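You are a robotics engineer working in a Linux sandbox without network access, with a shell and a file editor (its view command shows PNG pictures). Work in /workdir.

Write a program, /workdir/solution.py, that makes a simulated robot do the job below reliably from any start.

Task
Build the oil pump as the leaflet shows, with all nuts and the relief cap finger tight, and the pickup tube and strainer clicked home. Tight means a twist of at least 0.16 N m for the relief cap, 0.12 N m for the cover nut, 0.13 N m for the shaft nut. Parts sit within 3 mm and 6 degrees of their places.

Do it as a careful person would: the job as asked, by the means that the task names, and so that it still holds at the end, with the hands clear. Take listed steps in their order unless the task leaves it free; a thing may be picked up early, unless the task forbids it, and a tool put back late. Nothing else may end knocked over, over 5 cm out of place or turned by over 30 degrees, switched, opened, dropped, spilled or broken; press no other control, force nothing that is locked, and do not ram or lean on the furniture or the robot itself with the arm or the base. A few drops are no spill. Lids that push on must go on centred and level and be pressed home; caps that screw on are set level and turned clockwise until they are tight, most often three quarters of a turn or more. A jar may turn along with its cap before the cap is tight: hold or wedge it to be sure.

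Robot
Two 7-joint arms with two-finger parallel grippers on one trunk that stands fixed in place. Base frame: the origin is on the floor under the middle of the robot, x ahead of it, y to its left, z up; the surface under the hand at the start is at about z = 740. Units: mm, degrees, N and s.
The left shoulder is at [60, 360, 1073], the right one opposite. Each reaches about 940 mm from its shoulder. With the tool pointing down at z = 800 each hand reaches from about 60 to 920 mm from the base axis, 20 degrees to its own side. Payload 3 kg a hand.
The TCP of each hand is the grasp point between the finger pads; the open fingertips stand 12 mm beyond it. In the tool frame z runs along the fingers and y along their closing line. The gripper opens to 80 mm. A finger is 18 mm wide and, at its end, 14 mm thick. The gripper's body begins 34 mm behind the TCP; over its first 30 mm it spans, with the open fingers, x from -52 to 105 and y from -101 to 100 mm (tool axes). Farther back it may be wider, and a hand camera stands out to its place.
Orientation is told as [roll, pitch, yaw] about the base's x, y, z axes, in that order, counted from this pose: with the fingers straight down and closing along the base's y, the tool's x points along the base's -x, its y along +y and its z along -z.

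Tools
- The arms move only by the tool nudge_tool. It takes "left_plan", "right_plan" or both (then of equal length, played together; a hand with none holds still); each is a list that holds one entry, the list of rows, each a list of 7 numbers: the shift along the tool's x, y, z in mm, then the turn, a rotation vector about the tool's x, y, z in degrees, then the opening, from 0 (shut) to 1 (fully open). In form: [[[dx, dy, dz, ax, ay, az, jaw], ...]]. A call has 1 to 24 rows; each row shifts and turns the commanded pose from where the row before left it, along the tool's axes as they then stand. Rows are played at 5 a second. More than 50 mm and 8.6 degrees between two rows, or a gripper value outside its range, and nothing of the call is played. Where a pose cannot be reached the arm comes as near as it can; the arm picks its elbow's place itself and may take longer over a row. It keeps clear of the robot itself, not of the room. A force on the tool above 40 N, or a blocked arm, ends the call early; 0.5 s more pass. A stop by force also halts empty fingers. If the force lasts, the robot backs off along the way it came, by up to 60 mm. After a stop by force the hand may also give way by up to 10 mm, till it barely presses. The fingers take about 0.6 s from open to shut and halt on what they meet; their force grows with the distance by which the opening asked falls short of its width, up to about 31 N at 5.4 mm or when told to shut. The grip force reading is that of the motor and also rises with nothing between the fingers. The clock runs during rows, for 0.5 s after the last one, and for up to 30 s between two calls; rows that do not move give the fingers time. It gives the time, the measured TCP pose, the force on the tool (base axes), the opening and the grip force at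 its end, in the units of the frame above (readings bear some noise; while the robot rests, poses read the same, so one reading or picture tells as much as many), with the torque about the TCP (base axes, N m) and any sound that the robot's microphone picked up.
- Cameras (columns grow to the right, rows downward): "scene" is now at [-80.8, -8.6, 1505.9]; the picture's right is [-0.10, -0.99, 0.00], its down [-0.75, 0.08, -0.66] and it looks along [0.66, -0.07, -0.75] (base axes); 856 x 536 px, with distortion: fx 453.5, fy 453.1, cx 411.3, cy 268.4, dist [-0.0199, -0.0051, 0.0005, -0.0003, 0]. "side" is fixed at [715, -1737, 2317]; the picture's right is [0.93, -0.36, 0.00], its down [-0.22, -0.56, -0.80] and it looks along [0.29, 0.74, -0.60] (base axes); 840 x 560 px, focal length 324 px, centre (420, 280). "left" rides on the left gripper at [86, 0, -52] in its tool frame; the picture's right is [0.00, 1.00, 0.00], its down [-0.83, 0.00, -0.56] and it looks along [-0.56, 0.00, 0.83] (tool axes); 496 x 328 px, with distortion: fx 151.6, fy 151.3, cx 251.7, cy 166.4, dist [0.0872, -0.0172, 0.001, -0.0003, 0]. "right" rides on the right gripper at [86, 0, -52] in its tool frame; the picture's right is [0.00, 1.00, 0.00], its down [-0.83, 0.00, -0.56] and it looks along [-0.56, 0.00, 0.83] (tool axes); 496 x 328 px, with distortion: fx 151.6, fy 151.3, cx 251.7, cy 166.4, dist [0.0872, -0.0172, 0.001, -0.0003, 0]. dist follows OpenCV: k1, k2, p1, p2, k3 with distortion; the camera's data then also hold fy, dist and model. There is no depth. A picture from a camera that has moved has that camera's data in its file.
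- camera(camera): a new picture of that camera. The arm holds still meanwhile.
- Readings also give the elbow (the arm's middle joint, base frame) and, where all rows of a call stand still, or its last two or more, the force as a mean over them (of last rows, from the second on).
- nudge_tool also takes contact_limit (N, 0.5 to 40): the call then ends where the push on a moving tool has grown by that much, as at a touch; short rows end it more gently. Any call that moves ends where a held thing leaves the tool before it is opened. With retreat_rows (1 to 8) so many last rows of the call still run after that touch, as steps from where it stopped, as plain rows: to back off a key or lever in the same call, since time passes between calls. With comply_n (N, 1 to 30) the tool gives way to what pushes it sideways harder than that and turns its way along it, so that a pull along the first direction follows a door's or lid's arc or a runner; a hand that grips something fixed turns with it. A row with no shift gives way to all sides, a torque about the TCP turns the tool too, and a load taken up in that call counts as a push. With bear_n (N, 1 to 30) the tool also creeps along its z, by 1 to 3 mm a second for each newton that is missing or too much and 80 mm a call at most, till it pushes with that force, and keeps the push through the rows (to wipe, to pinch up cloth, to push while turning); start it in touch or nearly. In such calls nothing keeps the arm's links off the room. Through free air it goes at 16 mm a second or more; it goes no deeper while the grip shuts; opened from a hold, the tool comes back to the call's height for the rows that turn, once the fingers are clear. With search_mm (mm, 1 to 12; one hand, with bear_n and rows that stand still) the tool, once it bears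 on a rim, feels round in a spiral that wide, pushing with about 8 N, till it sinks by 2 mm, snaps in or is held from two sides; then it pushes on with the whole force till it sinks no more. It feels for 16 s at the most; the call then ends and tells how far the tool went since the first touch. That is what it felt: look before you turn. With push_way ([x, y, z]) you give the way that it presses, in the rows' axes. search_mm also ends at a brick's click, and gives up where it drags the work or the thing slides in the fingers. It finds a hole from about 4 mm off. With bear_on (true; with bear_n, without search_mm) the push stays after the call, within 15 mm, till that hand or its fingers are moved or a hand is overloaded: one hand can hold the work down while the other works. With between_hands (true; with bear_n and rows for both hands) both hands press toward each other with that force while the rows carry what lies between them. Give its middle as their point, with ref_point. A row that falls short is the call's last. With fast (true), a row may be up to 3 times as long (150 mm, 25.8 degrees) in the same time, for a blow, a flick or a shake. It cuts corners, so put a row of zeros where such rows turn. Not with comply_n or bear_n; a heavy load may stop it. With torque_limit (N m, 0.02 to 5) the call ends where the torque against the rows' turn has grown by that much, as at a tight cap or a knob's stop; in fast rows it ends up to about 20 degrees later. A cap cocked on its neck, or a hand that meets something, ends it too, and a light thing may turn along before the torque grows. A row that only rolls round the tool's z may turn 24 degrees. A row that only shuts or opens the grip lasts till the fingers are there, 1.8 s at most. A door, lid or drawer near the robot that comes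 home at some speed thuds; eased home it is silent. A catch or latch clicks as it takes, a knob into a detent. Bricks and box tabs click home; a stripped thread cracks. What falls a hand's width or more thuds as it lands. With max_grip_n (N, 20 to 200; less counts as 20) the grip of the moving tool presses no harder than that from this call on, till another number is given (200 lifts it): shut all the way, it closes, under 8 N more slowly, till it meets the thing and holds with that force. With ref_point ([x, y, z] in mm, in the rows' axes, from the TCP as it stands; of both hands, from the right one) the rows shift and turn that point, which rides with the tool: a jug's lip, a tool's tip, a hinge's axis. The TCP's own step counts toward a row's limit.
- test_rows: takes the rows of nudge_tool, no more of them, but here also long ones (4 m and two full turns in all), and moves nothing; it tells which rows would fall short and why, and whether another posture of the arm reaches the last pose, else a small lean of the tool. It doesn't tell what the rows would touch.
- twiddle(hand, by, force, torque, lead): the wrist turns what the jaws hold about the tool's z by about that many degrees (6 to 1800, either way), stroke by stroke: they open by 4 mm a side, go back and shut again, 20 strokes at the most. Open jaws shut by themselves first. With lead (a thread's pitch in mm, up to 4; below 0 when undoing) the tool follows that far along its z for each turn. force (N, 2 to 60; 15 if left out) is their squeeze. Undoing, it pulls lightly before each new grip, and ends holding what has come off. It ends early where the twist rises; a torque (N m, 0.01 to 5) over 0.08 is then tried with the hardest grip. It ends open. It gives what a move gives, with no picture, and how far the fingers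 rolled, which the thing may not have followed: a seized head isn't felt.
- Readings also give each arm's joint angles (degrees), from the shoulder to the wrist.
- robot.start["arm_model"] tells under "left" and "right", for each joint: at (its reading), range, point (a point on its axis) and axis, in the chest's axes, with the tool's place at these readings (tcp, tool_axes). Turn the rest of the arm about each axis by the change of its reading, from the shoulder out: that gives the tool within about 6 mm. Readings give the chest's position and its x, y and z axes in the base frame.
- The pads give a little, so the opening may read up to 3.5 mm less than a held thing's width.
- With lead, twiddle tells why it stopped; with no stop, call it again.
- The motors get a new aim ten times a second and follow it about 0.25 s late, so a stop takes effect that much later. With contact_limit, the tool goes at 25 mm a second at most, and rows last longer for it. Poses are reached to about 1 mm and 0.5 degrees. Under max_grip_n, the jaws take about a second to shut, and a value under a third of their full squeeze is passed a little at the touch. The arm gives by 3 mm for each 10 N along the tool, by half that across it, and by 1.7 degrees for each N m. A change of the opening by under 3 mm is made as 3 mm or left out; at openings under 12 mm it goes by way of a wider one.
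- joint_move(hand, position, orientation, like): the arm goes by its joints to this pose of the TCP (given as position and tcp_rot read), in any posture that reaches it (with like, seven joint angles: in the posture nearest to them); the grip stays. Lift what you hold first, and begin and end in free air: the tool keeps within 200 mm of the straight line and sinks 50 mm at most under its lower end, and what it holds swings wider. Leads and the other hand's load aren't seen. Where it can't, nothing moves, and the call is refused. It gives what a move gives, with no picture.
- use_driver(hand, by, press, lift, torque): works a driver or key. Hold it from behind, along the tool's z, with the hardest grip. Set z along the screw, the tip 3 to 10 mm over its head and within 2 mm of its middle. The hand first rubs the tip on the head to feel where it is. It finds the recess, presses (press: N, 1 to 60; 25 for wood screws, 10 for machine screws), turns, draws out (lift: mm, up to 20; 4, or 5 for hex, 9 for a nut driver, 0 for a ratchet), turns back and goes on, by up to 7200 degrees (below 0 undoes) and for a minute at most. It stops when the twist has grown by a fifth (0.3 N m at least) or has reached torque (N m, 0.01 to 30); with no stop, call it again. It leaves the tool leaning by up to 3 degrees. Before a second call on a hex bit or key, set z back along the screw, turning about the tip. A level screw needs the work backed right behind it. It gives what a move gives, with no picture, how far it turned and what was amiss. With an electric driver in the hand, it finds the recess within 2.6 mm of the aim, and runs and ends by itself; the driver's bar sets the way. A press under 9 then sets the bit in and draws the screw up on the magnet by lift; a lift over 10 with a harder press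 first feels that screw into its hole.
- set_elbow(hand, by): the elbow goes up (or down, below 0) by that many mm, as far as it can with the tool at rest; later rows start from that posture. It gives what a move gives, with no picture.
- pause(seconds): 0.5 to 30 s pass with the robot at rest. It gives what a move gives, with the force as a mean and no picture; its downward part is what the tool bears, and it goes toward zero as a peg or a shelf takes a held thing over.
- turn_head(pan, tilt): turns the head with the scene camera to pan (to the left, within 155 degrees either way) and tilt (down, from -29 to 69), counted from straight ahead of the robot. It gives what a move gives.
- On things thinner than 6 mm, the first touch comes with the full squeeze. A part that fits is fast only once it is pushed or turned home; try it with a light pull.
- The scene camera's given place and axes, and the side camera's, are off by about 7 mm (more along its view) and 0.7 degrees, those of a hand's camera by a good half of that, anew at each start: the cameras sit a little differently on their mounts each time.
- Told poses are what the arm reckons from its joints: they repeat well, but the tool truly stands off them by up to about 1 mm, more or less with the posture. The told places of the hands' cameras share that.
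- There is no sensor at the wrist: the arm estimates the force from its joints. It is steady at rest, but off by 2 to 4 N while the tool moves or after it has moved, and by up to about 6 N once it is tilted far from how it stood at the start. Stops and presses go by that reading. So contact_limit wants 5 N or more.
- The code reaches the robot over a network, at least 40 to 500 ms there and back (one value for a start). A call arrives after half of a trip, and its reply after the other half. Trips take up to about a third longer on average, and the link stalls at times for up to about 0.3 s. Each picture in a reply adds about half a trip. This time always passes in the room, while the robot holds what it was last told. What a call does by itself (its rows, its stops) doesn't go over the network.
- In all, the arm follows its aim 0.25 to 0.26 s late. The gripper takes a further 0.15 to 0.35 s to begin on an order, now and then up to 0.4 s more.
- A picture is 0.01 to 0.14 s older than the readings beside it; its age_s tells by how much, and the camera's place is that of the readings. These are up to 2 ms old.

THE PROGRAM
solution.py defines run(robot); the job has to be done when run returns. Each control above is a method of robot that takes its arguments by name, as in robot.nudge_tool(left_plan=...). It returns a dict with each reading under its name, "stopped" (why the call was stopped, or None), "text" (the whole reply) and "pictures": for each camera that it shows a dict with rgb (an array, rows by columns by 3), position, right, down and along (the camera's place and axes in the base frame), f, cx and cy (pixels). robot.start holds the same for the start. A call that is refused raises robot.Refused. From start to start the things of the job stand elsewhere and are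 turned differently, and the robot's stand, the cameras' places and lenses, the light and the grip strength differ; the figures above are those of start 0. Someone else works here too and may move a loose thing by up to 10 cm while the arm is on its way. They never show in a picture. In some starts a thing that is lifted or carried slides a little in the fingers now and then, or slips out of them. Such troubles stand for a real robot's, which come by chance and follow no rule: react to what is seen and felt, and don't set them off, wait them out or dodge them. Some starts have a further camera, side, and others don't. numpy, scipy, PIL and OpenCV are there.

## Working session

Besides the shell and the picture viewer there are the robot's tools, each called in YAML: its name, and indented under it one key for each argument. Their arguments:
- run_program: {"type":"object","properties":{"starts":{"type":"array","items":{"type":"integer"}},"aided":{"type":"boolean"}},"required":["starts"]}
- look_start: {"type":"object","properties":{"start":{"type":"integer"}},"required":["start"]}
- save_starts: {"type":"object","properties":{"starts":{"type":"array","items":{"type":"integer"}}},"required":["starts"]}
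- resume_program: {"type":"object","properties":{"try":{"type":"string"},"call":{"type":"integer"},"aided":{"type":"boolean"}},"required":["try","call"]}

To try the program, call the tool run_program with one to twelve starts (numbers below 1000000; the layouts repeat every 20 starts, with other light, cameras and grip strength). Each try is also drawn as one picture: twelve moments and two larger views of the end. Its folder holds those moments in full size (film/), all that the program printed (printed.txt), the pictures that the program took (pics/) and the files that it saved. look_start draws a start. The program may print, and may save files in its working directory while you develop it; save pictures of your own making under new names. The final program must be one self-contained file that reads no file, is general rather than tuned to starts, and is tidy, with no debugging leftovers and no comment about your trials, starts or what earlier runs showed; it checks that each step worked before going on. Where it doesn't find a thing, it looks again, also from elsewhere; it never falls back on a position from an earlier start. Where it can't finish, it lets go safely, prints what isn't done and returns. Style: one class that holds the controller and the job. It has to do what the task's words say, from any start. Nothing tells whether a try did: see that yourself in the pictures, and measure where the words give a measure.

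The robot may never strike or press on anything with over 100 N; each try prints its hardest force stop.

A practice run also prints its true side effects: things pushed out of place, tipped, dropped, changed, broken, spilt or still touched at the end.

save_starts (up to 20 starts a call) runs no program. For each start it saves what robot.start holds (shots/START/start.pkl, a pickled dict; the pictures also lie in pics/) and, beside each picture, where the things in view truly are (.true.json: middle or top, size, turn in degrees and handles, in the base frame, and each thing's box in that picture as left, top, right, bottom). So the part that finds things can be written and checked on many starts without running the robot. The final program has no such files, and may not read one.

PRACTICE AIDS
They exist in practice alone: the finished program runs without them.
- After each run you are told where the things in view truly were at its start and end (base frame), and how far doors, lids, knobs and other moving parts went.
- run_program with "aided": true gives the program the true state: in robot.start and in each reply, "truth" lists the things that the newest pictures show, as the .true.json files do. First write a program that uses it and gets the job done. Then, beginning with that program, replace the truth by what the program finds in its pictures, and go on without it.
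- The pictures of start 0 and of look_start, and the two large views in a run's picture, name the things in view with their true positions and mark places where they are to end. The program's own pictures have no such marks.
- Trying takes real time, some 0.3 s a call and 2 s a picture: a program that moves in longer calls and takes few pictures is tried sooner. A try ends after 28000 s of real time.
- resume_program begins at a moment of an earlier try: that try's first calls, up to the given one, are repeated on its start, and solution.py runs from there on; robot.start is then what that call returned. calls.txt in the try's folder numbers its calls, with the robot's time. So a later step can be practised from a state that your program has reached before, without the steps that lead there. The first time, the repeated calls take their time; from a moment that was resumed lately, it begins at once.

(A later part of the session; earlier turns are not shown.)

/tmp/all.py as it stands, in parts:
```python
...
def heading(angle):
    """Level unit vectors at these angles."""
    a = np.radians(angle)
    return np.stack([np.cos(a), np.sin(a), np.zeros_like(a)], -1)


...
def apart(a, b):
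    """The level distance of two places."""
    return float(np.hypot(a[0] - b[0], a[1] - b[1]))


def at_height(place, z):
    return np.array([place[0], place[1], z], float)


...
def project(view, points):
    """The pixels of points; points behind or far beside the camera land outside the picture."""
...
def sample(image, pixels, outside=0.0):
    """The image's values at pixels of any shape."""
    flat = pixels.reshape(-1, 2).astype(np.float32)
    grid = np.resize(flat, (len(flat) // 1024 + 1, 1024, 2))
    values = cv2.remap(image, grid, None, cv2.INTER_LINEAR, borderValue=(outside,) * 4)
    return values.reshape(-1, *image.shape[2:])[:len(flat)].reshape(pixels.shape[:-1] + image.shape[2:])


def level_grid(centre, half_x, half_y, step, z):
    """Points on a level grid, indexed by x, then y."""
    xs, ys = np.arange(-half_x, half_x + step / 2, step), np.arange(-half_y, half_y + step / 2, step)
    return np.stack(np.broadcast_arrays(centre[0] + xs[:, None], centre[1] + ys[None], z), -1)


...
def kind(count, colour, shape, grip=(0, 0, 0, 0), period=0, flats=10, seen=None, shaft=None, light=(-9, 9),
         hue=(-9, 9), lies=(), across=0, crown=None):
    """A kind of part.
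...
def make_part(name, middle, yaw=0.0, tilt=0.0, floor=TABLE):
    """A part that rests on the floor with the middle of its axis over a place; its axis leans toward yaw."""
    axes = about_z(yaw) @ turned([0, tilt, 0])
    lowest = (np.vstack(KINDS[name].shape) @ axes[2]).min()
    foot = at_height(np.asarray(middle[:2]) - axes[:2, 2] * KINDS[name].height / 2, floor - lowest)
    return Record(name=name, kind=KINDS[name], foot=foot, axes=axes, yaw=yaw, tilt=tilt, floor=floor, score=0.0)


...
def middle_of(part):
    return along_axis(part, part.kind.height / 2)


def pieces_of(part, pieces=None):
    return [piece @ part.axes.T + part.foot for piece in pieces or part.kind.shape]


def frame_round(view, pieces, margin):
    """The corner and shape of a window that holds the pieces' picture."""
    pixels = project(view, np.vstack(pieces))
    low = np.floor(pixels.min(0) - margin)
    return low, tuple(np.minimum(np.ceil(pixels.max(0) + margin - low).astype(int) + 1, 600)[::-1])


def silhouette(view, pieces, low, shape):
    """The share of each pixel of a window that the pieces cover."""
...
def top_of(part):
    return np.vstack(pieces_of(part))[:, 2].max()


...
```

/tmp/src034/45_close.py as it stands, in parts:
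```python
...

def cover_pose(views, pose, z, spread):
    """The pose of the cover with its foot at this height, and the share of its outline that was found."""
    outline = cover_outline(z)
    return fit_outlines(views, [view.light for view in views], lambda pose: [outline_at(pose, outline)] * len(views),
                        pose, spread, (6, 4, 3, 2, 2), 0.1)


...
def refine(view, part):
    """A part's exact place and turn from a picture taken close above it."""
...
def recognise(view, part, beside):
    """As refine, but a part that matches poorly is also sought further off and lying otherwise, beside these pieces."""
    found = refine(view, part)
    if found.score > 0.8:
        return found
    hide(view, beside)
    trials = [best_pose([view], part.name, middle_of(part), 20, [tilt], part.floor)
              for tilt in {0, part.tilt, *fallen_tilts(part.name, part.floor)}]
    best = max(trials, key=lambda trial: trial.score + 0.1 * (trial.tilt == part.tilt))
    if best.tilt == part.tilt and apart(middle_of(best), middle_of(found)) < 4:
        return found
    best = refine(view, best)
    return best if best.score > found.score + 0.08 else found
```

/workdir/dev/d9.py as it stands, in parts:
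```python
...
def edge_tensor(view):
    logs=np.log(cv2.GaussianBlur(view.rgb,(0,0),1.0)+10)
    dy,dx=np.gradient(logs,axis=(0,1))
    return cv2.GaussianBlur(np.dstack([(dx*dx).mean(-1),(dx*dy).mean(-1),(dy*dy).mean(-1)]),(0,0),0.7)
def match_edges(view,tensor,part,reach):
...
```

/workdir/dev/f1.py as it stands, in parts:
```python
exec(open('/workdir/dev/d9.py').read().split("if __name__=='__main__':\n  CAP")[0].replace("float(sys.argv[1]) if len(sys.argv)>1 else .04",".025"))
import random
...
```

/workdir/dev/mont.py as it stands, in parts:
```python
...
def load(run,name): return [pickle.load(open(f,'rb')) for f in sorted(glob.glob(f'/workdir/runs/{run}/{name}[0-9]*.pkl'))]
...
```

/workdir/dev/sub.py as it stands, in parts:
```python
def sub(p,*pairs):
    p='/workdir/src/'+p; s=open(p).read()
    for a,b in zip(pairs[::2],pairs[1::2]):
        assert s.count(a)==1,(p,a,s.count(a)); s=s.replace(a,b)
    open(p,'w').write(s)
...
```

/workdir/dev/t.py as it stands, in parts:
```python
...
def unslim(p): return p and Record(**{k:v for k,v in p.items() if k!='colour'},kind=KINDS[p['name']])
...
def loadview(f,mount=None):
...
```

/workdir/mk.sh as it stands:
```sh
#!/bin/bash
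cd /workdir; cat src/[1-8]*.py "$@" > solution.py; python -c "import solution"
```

```bash
cd /workdir && cat src/10_geom.py src/20_pic.py src/30_body.py src/50_room.py
```

```text
"""Builds the oil pump of the leaflet from the parts that lie on the bench.

Lengths are in mm, angles in degrees, forces in N; places are in the robot's base frame
unless a name or comment says otherwise.
"""
import functools
import itertools
from types import SimpleNamespace as Record

import cv2
import numpy as np
from scipy import ndimage
from scipy.spatial import ConvexHull
from scipy.spatial.transform import Rotation

TABLE = 740.0
UP = np.array([0.0, 0.0, 1.0])
HANDS = ("left", "right")


# --------------------------------------------------------------------------- geometry

def turned(vector):
    """The rotation matrix of a rotation vector."""
    return cv2.Rodrigues(np.radians(np.asarray(vector, float)))[0]


def turn_between(a, b):
    """The rotation vector, in the axes of a, that turns orientation a into b."""
    return Rotation.from_matrix(a.T @ b).as_rotvec(degrees=True)


def about_z(angle):
    return turned([0, 0, angle])


def tool_axes(yaw, pitch=0.0, roll=0.0):
    """The tool's axes as columns. A pitch below 0 swings the fingers away from the camera."""
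    return about_z(yaw) @ turned([0, pitch, 0]) @ turned([roll, 0, 0]) @ np.diag([-1.0, 1.0, -1.0])


def heading(angle):
    """Level unit vectors at these angles."""
    a = np.radians(angle)
    return np.stack([np.cos(a), np.sin(a), np.zeros_like(a)], -1)


def bearing(vector):
    return float(np.degrees(np.arctan2(vector[1], vector[0])))


def wrap(angle, period=360.0):
    return (angle + period / 2) % period - period / 2


def apart(a, b):
    """The level distance of two places."""
    return float(np.hypot(a[0] - b[0], a[1] - b[1]))


def at_height(place, z):
    return np.array([place[0], place[1], z], float)


def placed(pose, points):
    """Points given in the frame (x, y, yaw) of a thing, in the base frame."""
    return np.asarray(points, float) @ about_z(pose[2]).T + [pose[0], pose[1], 0.0]


# --------------------------------------------------------------------------- pictures

def make_view(picture, tool=None):
    """A picture with its camera and its colour maps; tool gives the axes of a hand that bears it."""
    rgb = picture["rgb"].astype(np.float32)
    view = Record(rgb=rgb, tool=tool,
                  told_place=np.array(picture["position"], float),
                  told_axes=np.array([picture["right"], picture["down"], picture["along"]], float),
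                  focal=np.array([picture["f"], picture.get("fy", picture["f"])]),
                  centre=np.array([picture["cx"], picture["cy"]]),
                  dist=np.array(picture.get("dist", np.zeros(5)), float),
                  clear=np.ones(rgb.shape[:2], np.float32))
    view.place, view.axes = view.told_place, view.told_axes
    return view


def remount(view, error):
    """Corrects a hand camera for its mounting error (shift and turn in the tool's axes)."""
    view.place = view.told_place + view.tool @ error[:3]
    view.axes = view.told_axes @ turned(view.tool @ error[3:]).T


def project(view, points):
    """The pixels of points; points behind or far beside the camera land outside the picture."""
    local = (np.asarray(points, float) - view.place) @ view.axes.T
    depth = np.maximum(local[..., 2], 1e-3)
    x, y = local[..., 0] / depth, local[..., 1] / depth
    r2 = np.minimum(x * x + y * y, 4.0)
    k1, k2, p1, p2, k3 = view.dist
    gain = 1 + r2 * (k1 + r2 * (k2 + r2 * k3))
    bent = np.stack([x * gain + 2 * p1 * x * y + p2 * (r2 + 2 * x * x),
                     y * gain + p1 * (r2 + 2 * y * y) + 2 * p2 * x * y], -1)
    return np.clip(bent * view.focal + view.centre, -3000, 3000)


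def sample(image, pixels, outside=0.0):
    """The image's values at pixels of any shape."""
    flat = pixels.reshape(-1, 2).astype(np.float32)
    grid = np.resize(flat, (len(flat) // 1024 + 1, 1024, 2))
    values = cv2.remap(image, grid, None, cv2.INTER_LINEAR, borderValue=(outside,) * 4)
    return values.reshape(-1, *image.shape[2:])[:len(flat)].reshape(pixels.shape[:-1] + image.shape[2:])


def level_grid(centre, half_x, half_y, step, z):
    """Points on a level grid, indexed by x, then y."""
    xs, ys = np.arange(-half_x, half_x + step / 2, step), np.arange(-half_y, half_y + step / 2, step)
    return np.stack(np.broadcast_arrays(centre[0] + xs[:, None], centre[1] + ys[None], z), -1)


def ramp(value, zero, one):
    return np.clip((value - zero) / (one - zero), 0, 1).astype(np.float32)


def add_colour_maps(view):
    """Adds the maps that tell the materials apart; all are relative to the bench's own colour."""
    logs = np.log(cv2.GaussianBlur(view.rgb, (0, 0), 0.7) + 6)
    red, green, blue = logs[..., 0], logs[..., 1], logs[..., 2]
    greenness, warmth, light = green - (red + blue) / 2, red - blue, logs.mean(-1)
    bench = (greenness > 0.09) & (np.abs(warmth + 0.1) < 0.25)
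    if bench.mean() < 0.02:
        bench = greenness >= np.quantile(greenness, 0.9)
    view.bench_colour = np.median(view.rgb[bench], 0)
    view.green = greenness / np.median(greenness[bench])
    view.warm = warmth - np.median(warmth[bench]) - 0.12
    view.light = light - np.median(light[bench])
    view.orange = red - green - np.median((red - green)[bench]) - 0.21
    view.maps = {"grey": ramp(view.green, 0.8, 0.3) * ramp(np.abs(view.warm), 0.4, 0.2),
                 "wood": ramp(view.warm, 0.02, 0.2),
                 "warm": ramp(view.warm, 0.15, 0.5),
                 "blue": ramp(view.warm, -0.3, -0.65)}
    view.thing = np.maximum(ramp(view.green, 0.8, 0.3), view.maps["warm"])
    return view


def find_pattern(image, grid, pattern, half, yaws, noise):
    """The pose (x, y, yaw) at which a pattern best correlates with an image over a level grid."""
    step = grid[1, 0, 0] - grid[0, 0, 0]
    radius = step * np.ceil(np.hypot(*half) / step)
    offsets = level_grid((0, 0), radius, radius, step, 0.0)
    image, best = image.astype(np.float32), (None, -1.0)
    for yaw in yaws:
        own = offsets @ about_z(yaw)
        window = ((np.abs(own[..., 0]) <= half[0]) & (np.abs(own[..., 1]) <= half[1])).astype(np.float32)
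        window /= window.sum()
        values = pattern(own)
        values = values - (values * window).sum()
        kernel = values * window / np.sqrt((values ** 2 * window).sum())
        variance = cv2.filter2D(image ** 2, -1, window) - cv2.filter2D(image, -1, window) ** 2
        match = cv2.filter2D(image, -1, kernel.astype(np.float32)) / np.sqrt(np.maximum(variance, 0) + noise ** 2)
        if match.max() > best[1]:
            best = np.array([*grid.reshape(-1, 3)[match.argmax(), :2], yaw]), float(match.max())
    return best


def circle(x, y, z, radius, count=24):
    """An outline: rows of place, outward direction and tangent."""
    out = heading(np.arange(count) * 360.0 / count)
    return np.stack([[x, y, z] + radius * out, out, np.cross(UP, out)], 1)


def rectangle(half_x, half_y, z, corner, step=6.0):
    """The straight parts of a rounded rectangle's outline."""
    rows = []
    for angle, (reach, half) in zip((0, 90, 180, 270), ((half_x, half_y), (half_y, half_x)) * 2):
        out, along = heading(angle), heading(angle + 90)
        rows += [(reach * out + s * along + z * UP, out, along)
                 for s in np.linspace(corner - half, half - corner, int(2 * (half - corner) / step) + 1)]
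    return np.array(rows)


def hole(*arguments):
    """A circle whose inside is the empty side."""
    return circle(*arguments) * [[1], [-1], [1]]


def outline_at(pose, outline):
    moved = outline @ about_z(pose[2]).T
    moved[:, 0, :2] += pose[:2]
    return moved


def find_edges(view, image, outline, reach):
    """Where, across each point of an outline, the image falls most steeply outward.

    Returns the edge's pixels, its normals in the picture and how far the image falls per pixel.
    """
    pixels = project(view, outline[:, 0])
    along = project(view, outline[:, 0] + 0.1 * outline[:, 2]) - pixels
    normals = along[:, ::-1] * [1, -1] / (np.linalg.norm(along, axis=1, keepdims=True) + 1e-9)
    outward = project(view, outline[:, 0] + 0.1 * outline[:, 1]) - pixels
    normals *= np.sign((normals * outward).sum(1, keepdims=True))
    steps = np.arange(-reach - 2, reach + 2.01, 0.25)
    across = pixels[:, None] + steps[:, None] * normals[:, None]
    profile = sample(image, across)
    fall, steps = (profile[:, :-6] - profile[:, 6:]) / 1.5, steps[3:-3]
    best = np.argmax(fall * np.exp(-0.5 * (steps / reach) ** 2), 1)
    peak = np.take_along_axis(fall, best[:, None], 1)
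    near = np.abs(steps - steps[best, None]) < 1.6
    weights = np.maximum(fall - 0.6 * peak, 0) * near + 1e-9 * near
    offset = (weights * steps).sum(1) / weights.sum(1)
    seen = sample(view.clear, across[:, ::4]).min(1) > 0.99
    return pixels + offset[:, None] * normals, normals, np.where(seen, peak[:, 0], np.nan)


def fit_outlines(views, images, outlines, start, spread, reaches, contrast):
    """Finds the parameters for which outlines(parameters), one for each view, lie on the images' edges.

    spread is how far each parameter is expected to be off. Returns the parameters and the share
    of the visible outline that found its edge.
    """
    start, spread = np.array(start, float), np.array(spread, float)
    found = start.copy()

    def misses(parameters):
        return np.concatenate([((project(view, outline[:, 0]) - pixels) * normals).sum(1) for
                               view, outline, (pixels, normals, _) in zip(views, outlines(parameters), edges)])

    for reach in reaches:
        edges = [find_edges(*row, reach) for row in zip(views, images, outlines(found))]
        fall = np.concatenate([edge[2] for edge in edges])
        trust = ramp(np.nan_to_num(fall), 0.3 * contrast, contrast)
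        miss = misses(found)
        slope = np.stack([(misses(found + 0.01 * step) - miss) / 0.01 for step in np.diag(spread)], 1)
        change = np.zeros(len(found))
        for width in (reach, reach / 2, reach / 4, reach / 4):
            weight = trust / (1 + ((miss + slope @ change) / width) ** 2) / 0.5 ** 2
            change = -np.linalg.solve(slope.T * weight @ slope + np.eye(len(found)),
                                      slope.T * weight @ miss + (found - start) / spread)
        found += change * spread
    on_edge = (np.abs(misses(found)) < 1.0) & (trust > 0.3)
    return found, on_edge.sum() / max(np.isfinite(fall).sum(), 0.3 * len(fall))


# --------------------------------------------------------------------------- the pump's body
# Its frame has the origin in the middle of the gasket and x toward the relief valve.

FACE = 780.3
DOWEL_HOLES = ((-54.0, 0.0), (54.0, -9.0))
STUDS = ((57.0, 39.0), (-57.0, -39.0), (-57.0, 39.0), (57.0, -39.0))
LONG_SHAFT, SHORT_SHAFT = (-17.5, 0.0), (17.5, 0.0)
RELIEF, PORT = (98.0, 0.0), (15.0, 33.0)
CAVITY = ((*LONG_SHAFT, 21.8), (*SHORT_SHAFT, 21.8), (6.0, 24.2, 10.0), (0.0, -21.4, 8.0))


def in_cavity(points, margin=0.0):
    return np.any([np.hypot(points[..., 0] - x, points[..., 1] - y) < r + margin for x, y, r in CAVITY], 0)


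def gasket_outline():
    cavity = np.concatenate([hole(x, y, FACE, r, int(2 * r)) for x, y, r in CAVITY])
    rim = [row for row in cavity if sum(apart(row[0], c) < c[2] + 2.5 for c in CAVITY) == 1]
    return np.concatenate([rectangle(69.6, 51.4, FACE, 10), rim] + [hole(*h, FACE, 5.3, 10) for h in DOWEL_HOLES])


GASKET = gasket_outline()


def gasket_image(view):
    return (view.rgb[..., 1] - 0.7 * view.rgb[..., 0]) / view.bench_colour[1]


def gasket_pattern(points):
    inside = (np.abs(points[..., 0]) < 69.6) & (np.abs(points[..., 1]) < 51.4)
    holes = np.any([np.hypot(points[..., 0] - x, points[..., 1] - y) < 5.3 for x, y in DOWEL_HOLES + STUDS], 0)
    return np.where(inside, np.where(in_cavity(points) | holes, -0.3, 1.0), 0.0)


def find_gasket(view, centre, half):
    """The rough pose of the body, but for half a turn, and how well it matches the picture."""
    grid = level_grid(centre, *half, 3.0, FACE)
    image = np.minimum(sample(gasket_image(view), project(view, grid), 0.5), 1.6)
    return find_pattern(image, grid, gasket_pattern, (81, 63), range(0, 180, 4), 0.05)


def gasket_pose(view, body, reach):
    """The body's exact pose, which lies within reach of the given one, and the share of the gasket that was found."""
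    if reach:
        rough = find_gasket(view, body, (reach + 90, reach + 90))[0]
        body = [*rough[:2], body[2] + wrap(rough[2] - body[2], 180)]
    return fit_outlines([view], [gasket_image(view)], lambda pose: [outline_at(pose, GASKET)], body, (5, 5, 3),
                        (6, 4, 3, 2, 2), 0.08)


def calibrate(views, body):
    """The mounting error of a hand's camera and the body's pose, from several views of the gasket."""
    def outlines(parameters):
        for view in views:
            remount(view, parameters[3:])
        return [outline_at(parameters[:3], GASKET)] * len(views)

    images = [gasket_image(view) for view in views]
    fits = [fit_outlines(views, images, outlines, [*np.add(body, (0, 0, half)), 0, 0, 0, 0, 0, 0],
                         [10, 10, 3, 4, 4, 4, 0.5, 0.5, 0.5], (12, 9, 6, 4, 3, 2, 2), 0.08) for half in (0, 180)]
    found, share = max(fits, key=lambda fit: fit[1])
    return found[3:], found[:3], share


# --------------------------------------------------------------------------- room for the gripper
# A pose of the tool is an array of x, y, z, yaw, pitch and roll. Its yaw follows the wrist beyond a half turn.

SIDE = {"left": 1, "right": -1}
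REST_ANGLES = [-18, -32, -18, 160, -12, 51, -25]
CAMERA = np.array([86.0, 0.0, -52.0])
HAND_PIECES = [block((-21, -101, -64), (21, 101, -34.5)), block((-33, -101, -110), (33, 101, -50)),
               block((-53, -17, -110), (-21, 17, -44)), block((21, -22, -85), (106, 22, -44)),
               drum(-270, -110, 58, corners=10)]
BODY_PIECES = ([slab(70, 52, 8, TABLE, FACE), drum(TABLE, FACE, 18, x=RELIEF[0]), drum(FACE, 790.1, 12, x=RELIEF[0])]
               + [drum(FACE, 803, 5, x=x, y=y) for x, y in STUDS])


def pose_at(place, yaw, pitch=0.0, roll=0.0):
    return np.array([*place, yaw, pitch, roll], float)


def axes_of(pose):
    return tool_axes(*pose[3:])


def pose_with(place, axes, near=0.0):
    """The pose of a tool with these axes, with the yaw that is nearest to a given one."""
    rest = axes @ tool_axes(0)
    yaw, roll = np.degrees(np.arctan2([rest[1, 0], rest[2, 1]], [rest[0, 0], rest[2, 2]]))
    return pose_at(place, near + wrap(yaw - near), -np.degrees(np.arcsin(np.clip(rest[2, 0], -1, 1))), roll)


def shifted(pose, shift):
    return pose + [*shift, 0, 0, 0]


def lifted(pose, z):
    return pose_at(at_height(pose, z), *pose[3:])


def yawed(pose, angle):
    return pose + [0, 0, 0, angle, 0, 0]


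def steps_along(poses, length, turn):
    """The poses, with so many more between them that no step is longer or turns further than this."""
    path = [poses[0]]
    for a, b in zip(poses, poses[1:]):
        count = max(np.linalg.norm((b - a)[:3]) / length, np.linalg.norm((b - a)[3:]) / turn)
        path += list(np.linspace(a, b, int(np.ceil(count - 1e-9)) + 1)[1:])
    return path


def nearest_between(a, b, pose):
    """The pose on the line from a to b whose place is nearest to that of a third one."""
    way = (b - a)[:3]
    return a + (b - a) * ((pose - a)[:3] @ way) / (way @ way + 1e-9)


def row_between(a, b, opening):
    return [*axes_of(a).T @ (b - a)[:3], *turn_between(axes_of(a), axes_of(b)), opening / 80]


def shoulder(hand):
    return np.array([60.0, 360.0 * SIDE[hand], 1073.0])


def strain(hand, pose):
    """How awkward a pose is for an arm; infinite where the arm's length or its last joint rule it out."""
    fingers = axes_of(pose)[:, 2]
    out = pose[:3] - 207 * fingers - shoulder(hand)
    stretch = np.hypot(np.linalg.norm(np.cross(out, fingers)) - 88, out @ fingers)
    twist = SIDE[hand] * (pose[3] - bearing(out))
    if not (190 < stretch < 716 and -195 < twist < 105):
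        return np.inf
    return float(ramp(stretch, 560, 716) ** 2 + 4 * ramp(stretch, 300, 190) ** 2) + 0.4 * ((twist + 45) / 150) ** 4


def swing(hand, start, goal, pull):
    """Poses on an arc round the shoulder from one pose to another, drawn in by pull where the arm has room."""
    centre = shoulder(hand)
    ends = [(apart(end, centre) - np.clip(apart(end, centre) - 400, 0, pull), bearing(end[:3] - centre), *end[2:])
            for end in (start, goal)]
    return [np.array([*(centre + reach * heading(angle))[:2], *rest])
            for reach, angle, *rest in np.linspace(*ends, int(abs(ends[0][1] - ends[1][1]) / 25) + 2)]


def finger_pieces(opening, sides=(1, -1)):
    """The fingers in the tool's frame."""
    y = opening / 2
    tip = block((-9, y, -8), (9, y + 14, 12))
    shank = np.vstack([block((-9, y + 4, -6), (9, y + 17, -6)), block((-11, y + 16, -35), (11, y + 33, -35))])
    return [piece * [1, side, 1] for piece in (tip, shank) for side in sides]


def skin(pieces, step):
    """Points about a step apart on the faces of convex pieces."""
    points = list(pieces)
    for piece in pieces:
        for a, b, c in piece[ConvexHull(piece).simplices]:
            count = int(np.ptp([a, b, c], axis=0).max() / step * 1.5) + 1
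            u, v = np.array(np.triu_indices(count + 1))[..., None] / count
            points.append(a + v * (b - a) + u * (c - b))
    points = np.vstack(points)
    return points[np.unique(np.rint(points / step), axis=0, return_index=True)[1]]


FINGER_SKIN = skin(finger_pieces(0, [1]), 3.5)
HAND_SKIN = np.vstack([skin(HAND_PIECES[:4], 8), skin(HAND_PIECES[4:], 25)])


def finger_points(opening):
    finger = FINGER_SKIN + [0, opening / 2, 0]
    return np.vstack([finger, finger * [1, -1, 1]])


def gripper_points(opening):
    return np.vstack([finger_points(opening), HAND_SKIN])


def hull(corners, margin=0.0):
    """A convex obstacle, as its faces and its box."""
    faces = np.unique(ConvexHull(corners).equations.round(5), axis=0) - [0, 0, 0, margin]
    return Record(faces=faces, low=corners.min(0) - margin, high=corners.max(0) + margin)


def solid(corners, margin=0.0):
    """A convex obstacle that reaches down to the bench."""
    return hull(np.vstack([corners, corners * [1, 1, 0] + (TABLE - 20) * UP]), margin)


def gaps(points, pose, solids, horizon=20.0):
    """The gaps, up to the horizon, from points in the tool's frame to each solid and, last, to the bench."""
    points = points @ axes_of(pose).T + pose[:3]
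    points = points[np.argsort(points[:, 2])]
    low, high, found = points.min(0) - horizon, points.max(0) + horizon, [horizon]
    for body in solids:
        if (body.low < high).all() and (body.high > low).all():
            near = points[:np.searchsorted(points[:, 2], body.high[2] + horizon)]
            near = near[((near > body.low - horizon) & (near < body.high + horizon)).all(1)]
            if len(near):
                found.append((near @ body.faces[:, :3].T + body.faces[:, 3]).max(1).min())
    return np.array(found + [points[0, 2] - TABLE])


def crowding(points, pose, solids, least=1.5):
    """How tight the room is at a pose; infinite where a gap is narrower than least."""
    *found, over_bench = gaps(points, pose, solids)
    if min(found) < least or over_bench < 0.5:
        return np.inf
    return float(np.exp((4 - np.array(found)) / 3).sum()) + 10 * (min(found) < 1.5)


def hide_gripper(view, opening, load=()):
    """Marks what the gripper and the pieces that it holds cover in its own camera's picture."""
    palm = [block((-21, y, -36), (21, y + 50, -34.5)) for y in range(-100, 100, 50)]
    hide(view, [piece @ view.tool.T + view.tcp for piece in finger_pieces(opening) + palm + list(load)])
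    view.clear[-22:] = 0


def viewpoint(place, height, yaw, back, aside=0.0):
    """The tool's pose that has its camera so far above, behind and beside a place."""
    return pose_at(place + about_z(yaw) @ [-back, aside, height] - tool_axes(yaw) @ CAMERA, yaw)


def grip_pose(part, yaw, pitch=0.0, roll=0.0):
    """The pose at which the tool takes a part, with the fingertips clear of what it rests on.

    On a lying part the tool rolls about the part's axis.
    """
    axes = turned(roll * part.axes[:, 2]) @ tool_axes(yaw, pitch) if part.tilt % 180 else tool_axes(yaw, pitch, roll)
    place = part.foot + part.axes @ part.kind.hold - PAD * axes[:, 2]
    tips = part.floor + 1.5 if part.tilt else part.foot[2] + part.kind.hold[2] + PAD - 12
    place[2] = max(place[2], tips + np.abs(axes[2]) @ [9, part.kind.opening / 2 + 14, 12])
    return pose_with(place, axes, yaw)


def turns_to(yaw, period):
    """All yaws of the wrist that are a whole number of periods from this one."""
    return wrap(yaw, period) + period * np.arange(-(270 // period) - 1, 270 // period + 2)
```

```bash
cd /workdir && ls -la /tmp/cap.pkl dev/*.pkl; cat dev/d4.py | head -60; cat dev/f2.py; cat dev/f3.py; cat dev/hook.py dev/full.py dev/chaos.py; ls runs 2>/dev/null | tail -5; ls
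```

```text
-rw-r--r-- 1 agent agent   18764 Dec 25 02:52 /tmp/cap.pkl
-rw-r--r-- 1 agent agent    5726 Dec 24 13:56 dev/cal.pkl
-rw-r--r-- 1 agent agent     276 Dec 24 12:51 dev/cal0.pkl
-rw-r--r-- 1 agent agent  318670 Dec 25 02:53 dev/close.pkl
-rw-r--r-- 1 agent agent  176749 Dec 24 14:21 dev/found.pkl
-rw-r--r-- 1 agent agent    1344 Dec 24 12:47 dev/g1.pkl
-rw-r--r-- 1 agent agent  331619 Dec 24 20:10 dev/l119.pkl
-rw-r--r-- 1 agent agent 4560697 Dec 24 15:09 dev/lay0.pkl
-rw-r--r-- 1 agent agent 4426787 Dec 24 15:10 dev/lay1.pkl
exec(open('/workdir/dev/d1.py').read().split("if __name__=='__main__':\n    j=")[0])
import re
BEN={}
def searches(r):
    "groups of search pictures"
    g=[]; last=False
    for f in before(r,9999):
        s='search' in f
        if s and not last: g.append([])
        if s: g[-1].append(f)
        last=s
    return g
def redo(r,fs,poorest=.36):
    vs=[loadview(f) for f in fs]; d=vs[0].d; j,_=jobat(fs[0],int(r.split('start')[1])); t0=time.time(); old=list(j.loose)
    j.update_map(vs,poorest); T=[t for v in vs for t in v.d['truth'] or []]; o=[]
    for p in j.loose:
        if all(p is not q for q in old):
            c=[t for t in T if NM.get(t['name'],t['name'])==p.name]; t=min(c,key=lambda t:apart(t['centre'],middle_of(p))) if c else None
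            o.append(f"{p.name} {p.tilt} {p.score:.2f} "+(f"err {I(middle_of(p)-t['centre'])} ttilt {t['tilt']}"+' BAD'*bool(np.abs(middle_of(p)-t['centre']).max()>6) if t else f'{I(middle_of(p))} no truth'))
    print(r[:3],r[-3:],os.path.basename(fs[0])[:4],len(fs),round(time.time()-t0),o,flush=True)
if __name__=='__main__':
    for r in sys.argv[2:]:
        for g in searches(r)[:int(sys.argv[1])]: redo(r,g[:4])
exec(open('/workdir/dev/f1.py').read().split("if __name__=='__main__':\n    import coll")[0])
D=pickle.load(open('/workdir/dev/close.pkl','rb')); random.seed(1)
D=[c for c in D if c[1] not in('cover',) and (c[2]['tilt']>10 or random.random()<.15)]; out=[]
for f,name,t,pt in D[int(sys.argv[1])::2]:
    v=loadview(f); L=[unslim(q) for q in v.d['loose']]; p=min([q for q in L if q.name==name],key=lambda q:apart(middle_of(q),v.place)); T=edge_tensor(v)
    beside=[pc for q in L if q is not p and q.name!='rack' for pc in pieces_of(q)]; cur=recognise(v,p,beside); o={}
    for tilt in {0,*fallen_tilts(name,p.floor)}:
        b=best_pose([v],name,middle_of(p),20,[tilt],p.floor)
        e=max((match_edges(v,T,make_part(name,middle_of(b),y,tilt,b.floor),6) for y in (b.yaw+np.arange(0,360,6) if tilt%180 else range(0,60,6) if KINDS[name].flats==60 else [0])),key=lambda q:q.score)
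        o[tilt]=(round(b.score,2),round(e.score,2))
    out.append((f,name,t['tilt'],pt,cur.tilt,round(cur.score,2),round(apart(middle_of(cur),t['centre']),1),o))
pickle.dump(out,open(f'/tmp/f2_{sys.argv[1]}.pkl','wb'))
import pickle,collections,os
R=sum([pickle.load(open(f'/tmp/f2_{k}.pkl','rb')) for k in (0,1)],[]); print(len(R))
def ok(name,a,b): return abs(a-b)<9 or (name in('dowel','plunger','spring') and abs(a-(180-b))<9)
S=collections.defaultdict(collections.Counter)
for f,name,tt,pt,ct,cs,err,o in R:
    k=(name,int(round(tt/10)*10)); S[k]['n']+=1; S[k]['map']+=not ok(name,tt,pt); S[k]['cur']+=not ok(name,tt,ct)
    for nm,w in (('col',(1,0)),('edge',(0,1)),('sum',(1,1))):
        S[k][nm]+=not ok(name,tt,max(o,key=lambda t:w[0]*o[t][0]+w[1]*o[t][1]))
    if not ok(name,tt,ct) and name!='relief cap': print(f[14:],tt,pt,ct,cs,o)
for k in sorted(S): print(k,{a:b for a,b in S[k].items() if b})

import pickle, time, traceback
KNOWN={h+k for h in HANDS for k in('_position','_tcp_rot','_contact_force','_moment','_grip_width','_grasp_force','_joint angles','_elbow','_mean force')}|{h+" joints allow a turn about the tool's z of" for h in HANDS}|{'clock','chest position','chest axes','head pan, tilt','stopped','stops so far'}
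class Spy:
    """wraps the robot: logs calls, saves pictures"""
    def __init__(s,robot): s.r=robot; s.start=robot.start; s.n=0; s.last=robot.start; s.tag='x'; s.truth=None; s.Refused=robot.Refused; s.log=open('log.txt','w'); s.job=None; s.t0=time.process_time(); s.budget=600
    def __getattr__(s,name):
        def f(**kw):
            if time.process_time()-s.t0>(s.budget): raise RuntimeError('cpu budget')
            o=getattr(s.r,name)(**kw); s.n+=1
            if 'left_position' in o:
                s.last=o; hs=[h for h in HANDS if h+'_plan' in kw or kw.get('hand')==h] or HANDS
                for h in hs:
                    ex={k:v for k,v in kw.items() if not k.endswith('_plan') and k!='hand'}
                    extra=[l[:200] for l in o["text"].split("\n") if l.split(':')[0] not in KNOWN]
                    st=(o['stopped'] or '').replace("the force on the tool changed by as much as was asked","touch").split("; the commanded")[0]
                    print(f"#{s.n} t{o['clock']} {name[:5]}{len(kw.get(h+'_plan',[[]])[0])} {h[0]} {o[h+'_position']} {o[h+'_tcp_rot']} F{o[h+'_contact_force']} M{o[h+'_moment'][2]} w{o[h+'_grip_width']} g{o[h+'_grasp_force']:.0f} j{[int(a) for a in o[h+'_joint angles']]}",ex or '',st,extra or '',file=s.log,flush=True)
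            elif name=='camera':
                h=kw['camera']; d=dict(o['pictures'][h]); d['read']={k:v for k,v in s.last.items() if k not in('pictures','arm_model','text','truth')}; d['truth']=s.truth=o.get('truth'); d['hand']=h
                j=s.job; d['mount']=j.mount.get(h); d['body']=j.body; d['held']=slim(j.held.get(h)); d['loose']=[slim(p) for p in j.loose]; d['nfit']=j.fitted
                pickle.dump(d,open(f'{s.n:04d}_{s.tag}.pkl','wb')); print(f'#{s.n} camera {h} {s.tag}',file=s.log,flush=True)
            else: print(f'#{s.n} {name}',o['text'][:300].replace('\n',' | '),file=s.log,flush=True)
            return o
        return f
def slim(p): return p and {k:v for k,v in vars(p).items() if k!='kind'}

NM={'long-shaft gear':'long gear','short-shaft gear':'short gear','relief plunger':'plunger','relief spring':'spring','flanged bush':'bush','pump cover':'cover','pickup tube':'tube','pickup strainer':'strainer'}
I=lambda a:np.rint(a).astype(int).tolist()
feels=[]
def instrument(j,spy):
    def say(*a): print('>',*a,file=spy.log,flush=True)
    def wrapm(name,pre=None,post=None):
        f=getattr(j,name)
        def g(*a,**k):
            if pre: pre(*a,**k)
            r=f(*a,**k)
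            if post: post(r,*a,**k)
            return r
        setattr(j,name,g)
    def tag(t): spy.tag=t.replace(' ','-')
    def near(name,p):
        T=[t for t in spy.truth or [] if NM.get(t['name'],t['name'])==name]
        return min(T,key=lambda t:np.linalg.norm(np.subtract(t['centre'],p))) if T else None
    def tdiff(p):
        m=middle_of(p); t=near(p.name,m)
        return f"true-est {np.round(np.subtract(t['centre'],m),1).tolist()} yaw {t['yaw']}/{p.yaw:.0f} tilt {t['tilt']}" if t else ''
    def heldtrue(hand):
        h=j.held[hand]
        if h and spy.truth:
            P=j.pose(hand); A=axes_of(P); m=P[:3]+A@middle_of(h); t=near(h.name,m)
            if t:
                d=np.subtract(t['centre'],m); say('held',h.name,(A.T@d).round(1).tolist(),'tilt',t['tilt'])
                if np.abs(d).max()>2 or t['tilt']>2: print(f"  #{spy.n} SLID {h.name} tool {(A.T@d).round(1).tolist()} tilt {t['tilt']}")
    def bodytrue():
        t=near('oil pump body',[600,0,770])
        return (np.r_[np.array(t['centre'][:2])-23.4*heading(t['yaw'])[:2],t['yaw']]-j.body).round(1).tolist() if t else ''
    wrapm('survey',lambda:tag('survey'),lambda r:print(f"survey t{j.state['clock']:.0f} n{len(j.loose)}",[(p.name,p.tilt,round(p.score,2)) for p in j.loose if p.score<.45 or (p.tilt and p.name!='tube')]))
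    wrapm('fit',lambda s:say('FIT',s.name,j.fitted),lambda r,s:say('DONE',s.name))
    old={}
    wrapm('search',lambda:(old.update({id(p):p for p in j.loose}),tag('search'),print(f'  #{spy.n} search',j.lost_at is not None and I(j.lost_at))),lambda r:print('   found',[(p.name,I(middle_of(p)),p.tilt,round(float(p.score),2)) for p in j.loose if id(p) not in old]))
    wrapm('inspect',lambda h,p,y:tag('nadir_'+p.name),lambda r,h,p,y:say('inspect',p.name,round(r.score,2),(middle_of(r)-middle_of(p)).round(1).tolist(),tdiff(r)))
    wrapm('hover',lambda pl:(tag('hover_'+pl.part.name),say('plan',pl.hand,'direct' if pl.direct else 'ROUGH' if pl.rough else 'RELAY',round(pl.cost,1),I(pl.pick),I(pl.put),pl.sweep)),lambda r,pl:r or print(f'  #{spy.n} hover doubt',pl.part.name))
    wrapm('locate_body',lambda h,y:tag('body'),lambda r,h,y:(say('body',j.body.round(1).tolist(),bodytrue()),heldtrue(h)))
    wrapm('look_across',None,lambda r,h,y:say('across',I((j.pose(h)[:3]-at_height(j.body,0))@about_z(j.body[2])),r is not None))
    wrapm('feel_top',None,lambda r,h,s:(say('proud',round(r,1)),abs(r)>1.2 and print(f'  #{spy.n} proud {s.name} {r:.1f}')))
    wrapm('feel_for_hole',lambda h:say('feel'),lambda r,h:feels.append(j.held[h].name.split()[-1]+'' if r else j.held[h].name+f'!{spy.n}'))
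    wrapm('wind_down',lambda *a:say('wind'))
    wrapm('take_again',lambda s:print(f'  #{spy.n} take again',s.name))
    wrapm('set_down',lambda h,g,y:print(f'  #{spy.n} set down',g.name,g.tilt,'ROUGH'*(j.held[h].width==9)))
    wrapm('recover',lambda h:print(f'  #{spy.n} recover',h))
    wrapm('tighten',lambda *a:say('tighten'),lambda *a:say('tight'))
    def inhand(h,seat,*a):
        if seat.name in BULKY: tag('held_'+seat.name); j.look(h); heldtrue(h)
    wrapm('insert',inhand)
def run(robot):
    spy=Spy(robot); j=PumpBuilder(spy); spy.job=j; t0=time.process_time(); instrument(j,spy)
    try: j.build()
    except Exception: traceback.print_exc(file=__import__('sys').stdout)
    print('feels',' '.join(feels))
    print(f"end t{j.state['clock']:.0f} cpu{time.process_time()-t0:.0f} calls{spy.n}")
exec_full=run
def run(robot):
    import random,sys
    sys.stdout=open('out.txt','w',buffering=1)
    spy=Spy(robot); j=PumpBuilder(spy); spy.job=j; t0=time.process_time(); instrument(j,spy)
    rng=random.Random(int(robot.start['pictures']['left']['rgb'].sum())); st=Record(armed=None,done=set(),fails=0)
    grasp,call,fit=j.grasp,j.call,j.fit
    def grasp2(plan):
        grasp(plan)
        if j.fitted not in st.done and plan.direct and rng.random()<(.5 if plan.part.name=='cover nut' else 1): st.armed=4 if rng.random()<.3 else rng.randint(5,13)
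        if plan.direct: st.done.add(j.fitted)
    def call2(control,**kw):
        h=[h for h in HANDS if h+'_plan' in kw and j.held[h]]
        if st.armed and h:
            h=h[0]; rows=kw[h+'_plan'][0]; k=max(min(st.armed-4,len(rows)-3),0); k=min(k,1) if j.held[h].name in BULKY else k; st.armed=None; w=min(j.held[h].kind.width+14,80)/80
            call(control,**{h+'_plan':[rows[:k]+[r[:6]+[w] for r in rows[k:k+3]]]})
            call(control,**{h+'_plan':[[[0]*7]]})
            print(f'#{spy.n} DROP',j.held[h].name,I(j.pose(h)[:3]),'body frame',I((j.pose(h)[:3]-at_height(j.body,0))@about_z(j.body[2]))[:2]); print('> DROP',file=spy.log)
            return 'dropped'
        return call(control,**kw)
    j.grasp,j.call=grasp2,call2
    def attempt(step,name):
        seen=[]
        for _ in range(9):
            try:
                for hand in set(HANDS)-j.parked if j.troubled else (): j.recover(hand)
                j.troubled=False; step(); return True
            except (Mishap,robot.Refused) as e:
                j.troubled=True; seen.append(str(e))
                if 'slipped' not in str(e) or len(seen)>1: print(f'  #{spy.n} {name}: {e}')
                if seen.count(str(e))>=3-2*('not found' in str(e)): break
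        print(f'#{spy.n} FAILED',name)
        if name in('survey','cover','long gear','tube','drive gear'): return False
        if name in KINDS:
            j.begun=None; j.lost_at=None
            if sum(p.name==name for p in j.loose)>=sum(s.name==name for s in SEATS[j.fitted:]): j.forget([p for p in j.loose if p.name==name][0])
        return True
    j.attempt=attempt
    try: j.build()
    except Exception: traceback.print_exc(file=__import__('sys').stdout)
    print(f"end t{j.state['clock']:.0f} cpu{time.process_time()-t0:.0f} calls{spy.n}")
034_start216
034_start217
034_start218
034_start219
034_start227
dev
mk.sh
pics
runs
shots
solution.py
src
start0
v
```

```bash
cd /workdir && cat > dev/d10.py <<'E'
import sys; sys.argv=['x','0.028']
exec(open('/workdir/dev/d9.py').read().split("if __name__=='__main__':\n  CAP")[0])
CAP=pickle.load(open('/tmp/cap.pkl','rb')); rows=[]; ims=[]
for f,t in CAP:
    if t['tilt']<=3 and sum(map(ord,f))%3: continue
    if 80<t['tilt']<100: continue
    v=loadview(f); p=min([unslim(q) for q in v.d['loose'] if q['name']=='relief cap'],key=lambda q:apart(q.foot,t['centre'])); T=edge_tensor(v); o={}
    for tilt in (0,180):
        o[tilt]=max((match_edges(v,T,make_part(p.name,middle_of(p),y,tilt,p.floor),8) for y in range(0,60,6)),key=lambda q:q.score)
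    b=max(o.values(),key=lambda q:q.score); top=at_height(middle_of(b),top_of(b))
    ring=lambda rs:np.median(sample(v.light,project(v,np.vstack([top+r*heading(np.arange(0,360,15)) for r in rs]))))
    print(os.path.basename(f)[:20],t['tilt'],[round(o[k].score,2) for k in o],[round(float(ring([r])),2) for r in (0,3,6,9,11,13,14.5)])
    c=project(v,top).astype(int); im=v.rgb[max(c[1]-45,0):c[1]+45,max(c[0]-45,0):c[0]+45]; ims.append(cv2.resize(np.clip(im*1.6,0,255).astype(np.uint8),(140,140)))
while len(ims)%9: ims.append(ims[0]*0)
cv2.imwrite('v/a.png',np.vstack([np.hstack(ims[i:i+9]) for i in range(0,len(ims),9)])[...,::-1])
E
./mk.sh dev/hook.py dev/full.py; python dev/d10.py
```

```text
0170_nadir_relief-ca 0 [0.65, 0.5] [-0.82, -0.8, -0.81, -0.82, -0.82, -0.68, -0.69]
0170_nadir_relief-ca 0 [0.88, 0.56] [-0.96, -0.97, -0.97, -0.96, -0.95, -0.65, -0.45]
0201_nadir_relief-ca 0 [0.9, 0.67] [-1.01, -1.09, -1.05, -1.09, -1.07, -0.72, -0.49]
0189_nadir_relief-ca 0 [0.88, 0.58] [-1.01, -1.0, -1.0, -1.0, -0.98, -0.84, -0.3]
0499_nadir_relief-ca 0 [0.83, 0.55] [-1.06, -1.02, -1.03, -1.01, -1.02, -0.73, -0.39]
0692_nadir_relief-ca 0 [0.72, 0.57] [-0.97, -0.96, -0.98, -0.96, -0.99, -0.82, -0.23]
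0449_nadir_relief-ca 0 [0.87, 0.68] [-0.87, -0.87, -0.87, -0.87, -0.91, -0.46, -0.44]
0460_nadir_relief-ca 0 [0.86, 0.65] [-0.95, -0.96, -0.96, -0.97, -0.94, -0.69, -0.32]
0481_nadir_relief-ca 180 [0.83, 0.92] [-1.9, -2.11, -2.15, -2.22, -2.02, -0.98, -0.93]
0485_nadir_relief-ca 180 [0.87, 0.78] [-2.28, -2.19, -2.12, -1.98, -1.81, -0.92, -0.92]
0496_nadir_relief-ca 180 [0.78, 0.84] [-2.06, -2.13, -2.02, -1.93, -1.77, -0.81, -0.74]
0271_nadir_relief-ca 0 [0.87, 0.6] [-1.0, -1.01, -1.01, -1.0, -1.05, -0.98, -0.35]
0358_nadir_relief-ca 0 [0.9, 0.52] [-0.98, -1.0, -0.99, -0.99, -0.97, -0.6, -0.18]
0178_nadir_relief-ca 0 [0.75, 0.54] [-1.14, -1.07, -1.07, -1.06, -1.0, -0.78, -0.67]
0174_nadir_relief-ca 0 [0.91, 0.54] [-0.96, -0.95, -0.94, -0.95, -0.96, -0.6, -0.44]
0196_nadir_relief-ca 0 [0.89, 0.58] [-0.89, -0.89, -0.88, -0.89, -0.91, -0.51, -0.27]
0191_nadir_relief-ca 0 [0.85, 0.52] [-0.89, -0.9, -0.91, -0.89, -0.87, -0.73, -0.23]
0200_nadir_relief-ca 180 [0.85, 0.82] [-2.25, -2.24, -2.14, -2.05, -1.79, -0.86, -0.51]
0204_nadir_relief-ca 180 [0.87, 0.91] [-2.16, -2.11, -2.12, -2.13, -1.93, -0.96, -0.94]
0233_nadir_relief-ca 180 [0.85, 0.87] [-2.24, -2.31, -2.32, -2.23, -2.1, -1.0, -0.94]
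0171_nadir_relief-ca 0 [0.71, 0.57] [-0.77, -0.82, -0.8, -0.83, -0.78, -0.81, -0.81]
0203_nadir_relief-ca 0 [0.85, 0.55] [-1.03, -0.95, -0.98, -0.96, -0.96, -0.49, -0.41]
```

View /workdir/v/a.png

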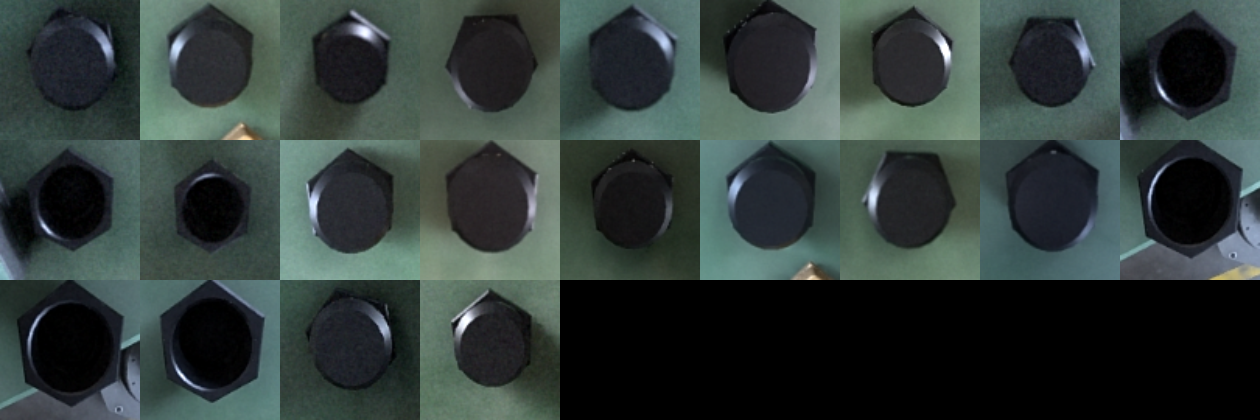

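```bash
cd /workdir && cat > /tmp/e.py <<'E'
exec(open('/workdir/dev/sub.py').read())
sub('45_close.py','''def cover_pose(views''','''def match_edges(view, slopes, part, reach):
    """As match_part, by how well the picture's edges follow the silhouette; slopes holds its gradient's products."""
    pieces, middle = pieces_of(part), middle_of(part)
    low, shape = frame_round(view, pieces, 4)
    mask = cv2.GaussianBlur(silhouette(view, pieces, low, shape), (0, 0), 1.0)
    rim = np.abs(mask - 0.5) < 0.18
    angles = np.arctan2(*np.gradient(mask))[rim][::2]
    shifts = level_grid((0, 0), reach, reach, 0.6, 0.0).reshape(-1, 1, 3)
    pixels = np.argwhere(rim)[::2, ::-1] + low + project(view, middle + shifts) - project(view, middle)
    xx, xy, yy = np.moveaxis(sample(slopes, pixels), -1, 0)
    across = (xx - yy) * np.cos(2 * angles) + 2 * xy * np.sin(2 * angles)
    scores = (np.maximum(across, 0) / (xx + yy + 0.028 ** 2)).mean(1)
    return Record(**{**vars(part), "foot": part.foot + shifts[scores.argmax(), 0], "score": float(scores.max())})


def fallen_cap(view, part):
    """The relief cap as it lies on a flat or upside down, or None where it stands.

    Its colour alone does not tell that; its edges do, and its bore, which is black.
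    """
    dy, dx = np.gradient(np.log(cv2.GaussianBlur(view.rgb, (0, 0), 1.0) + 10), axis=(0, 1))
    slopes = cv2.GaussianBlur(np.dstack([product.mean(-1) for product in (dx * dx, dx * dy, dy * dy)]), (0, 0), 0.7)
    trials = [match_edges(view, slopes, make_part(part.name, middle_of(part), yaw, tilt, part.floor), 8)
              for tilt in (0, 90, 180) for yaw in range(0, 360 if tilt == 90 else 60, 6)]
    best = max(trials, key=lambda trial: trial.score)
    if best.tilt == 90:
        return best
    bore = level_grid(middle_of(best), 6, 6, 2.0, part.floor + part.kind.height)
    if np.median(sample(view.light, project(view, bore))) < -1.5:
        return max((trial for trial in trials if trial.tilt == 180), key=lambda trial: trial.score)
    return None


def cover_pose(views''',
'''    found = refine(view, part)
    if found.score > 0.8:
        return found
''','''    found = refine(view, part)
    if part.name == "relief cap":
        return found
    if found.score > 0.8:
        return found
''')
E
sed -n 1,5p /tmp/e.py >/dev/null; python - <<'E'
print('plan only')
E
```

```text
plan only
```

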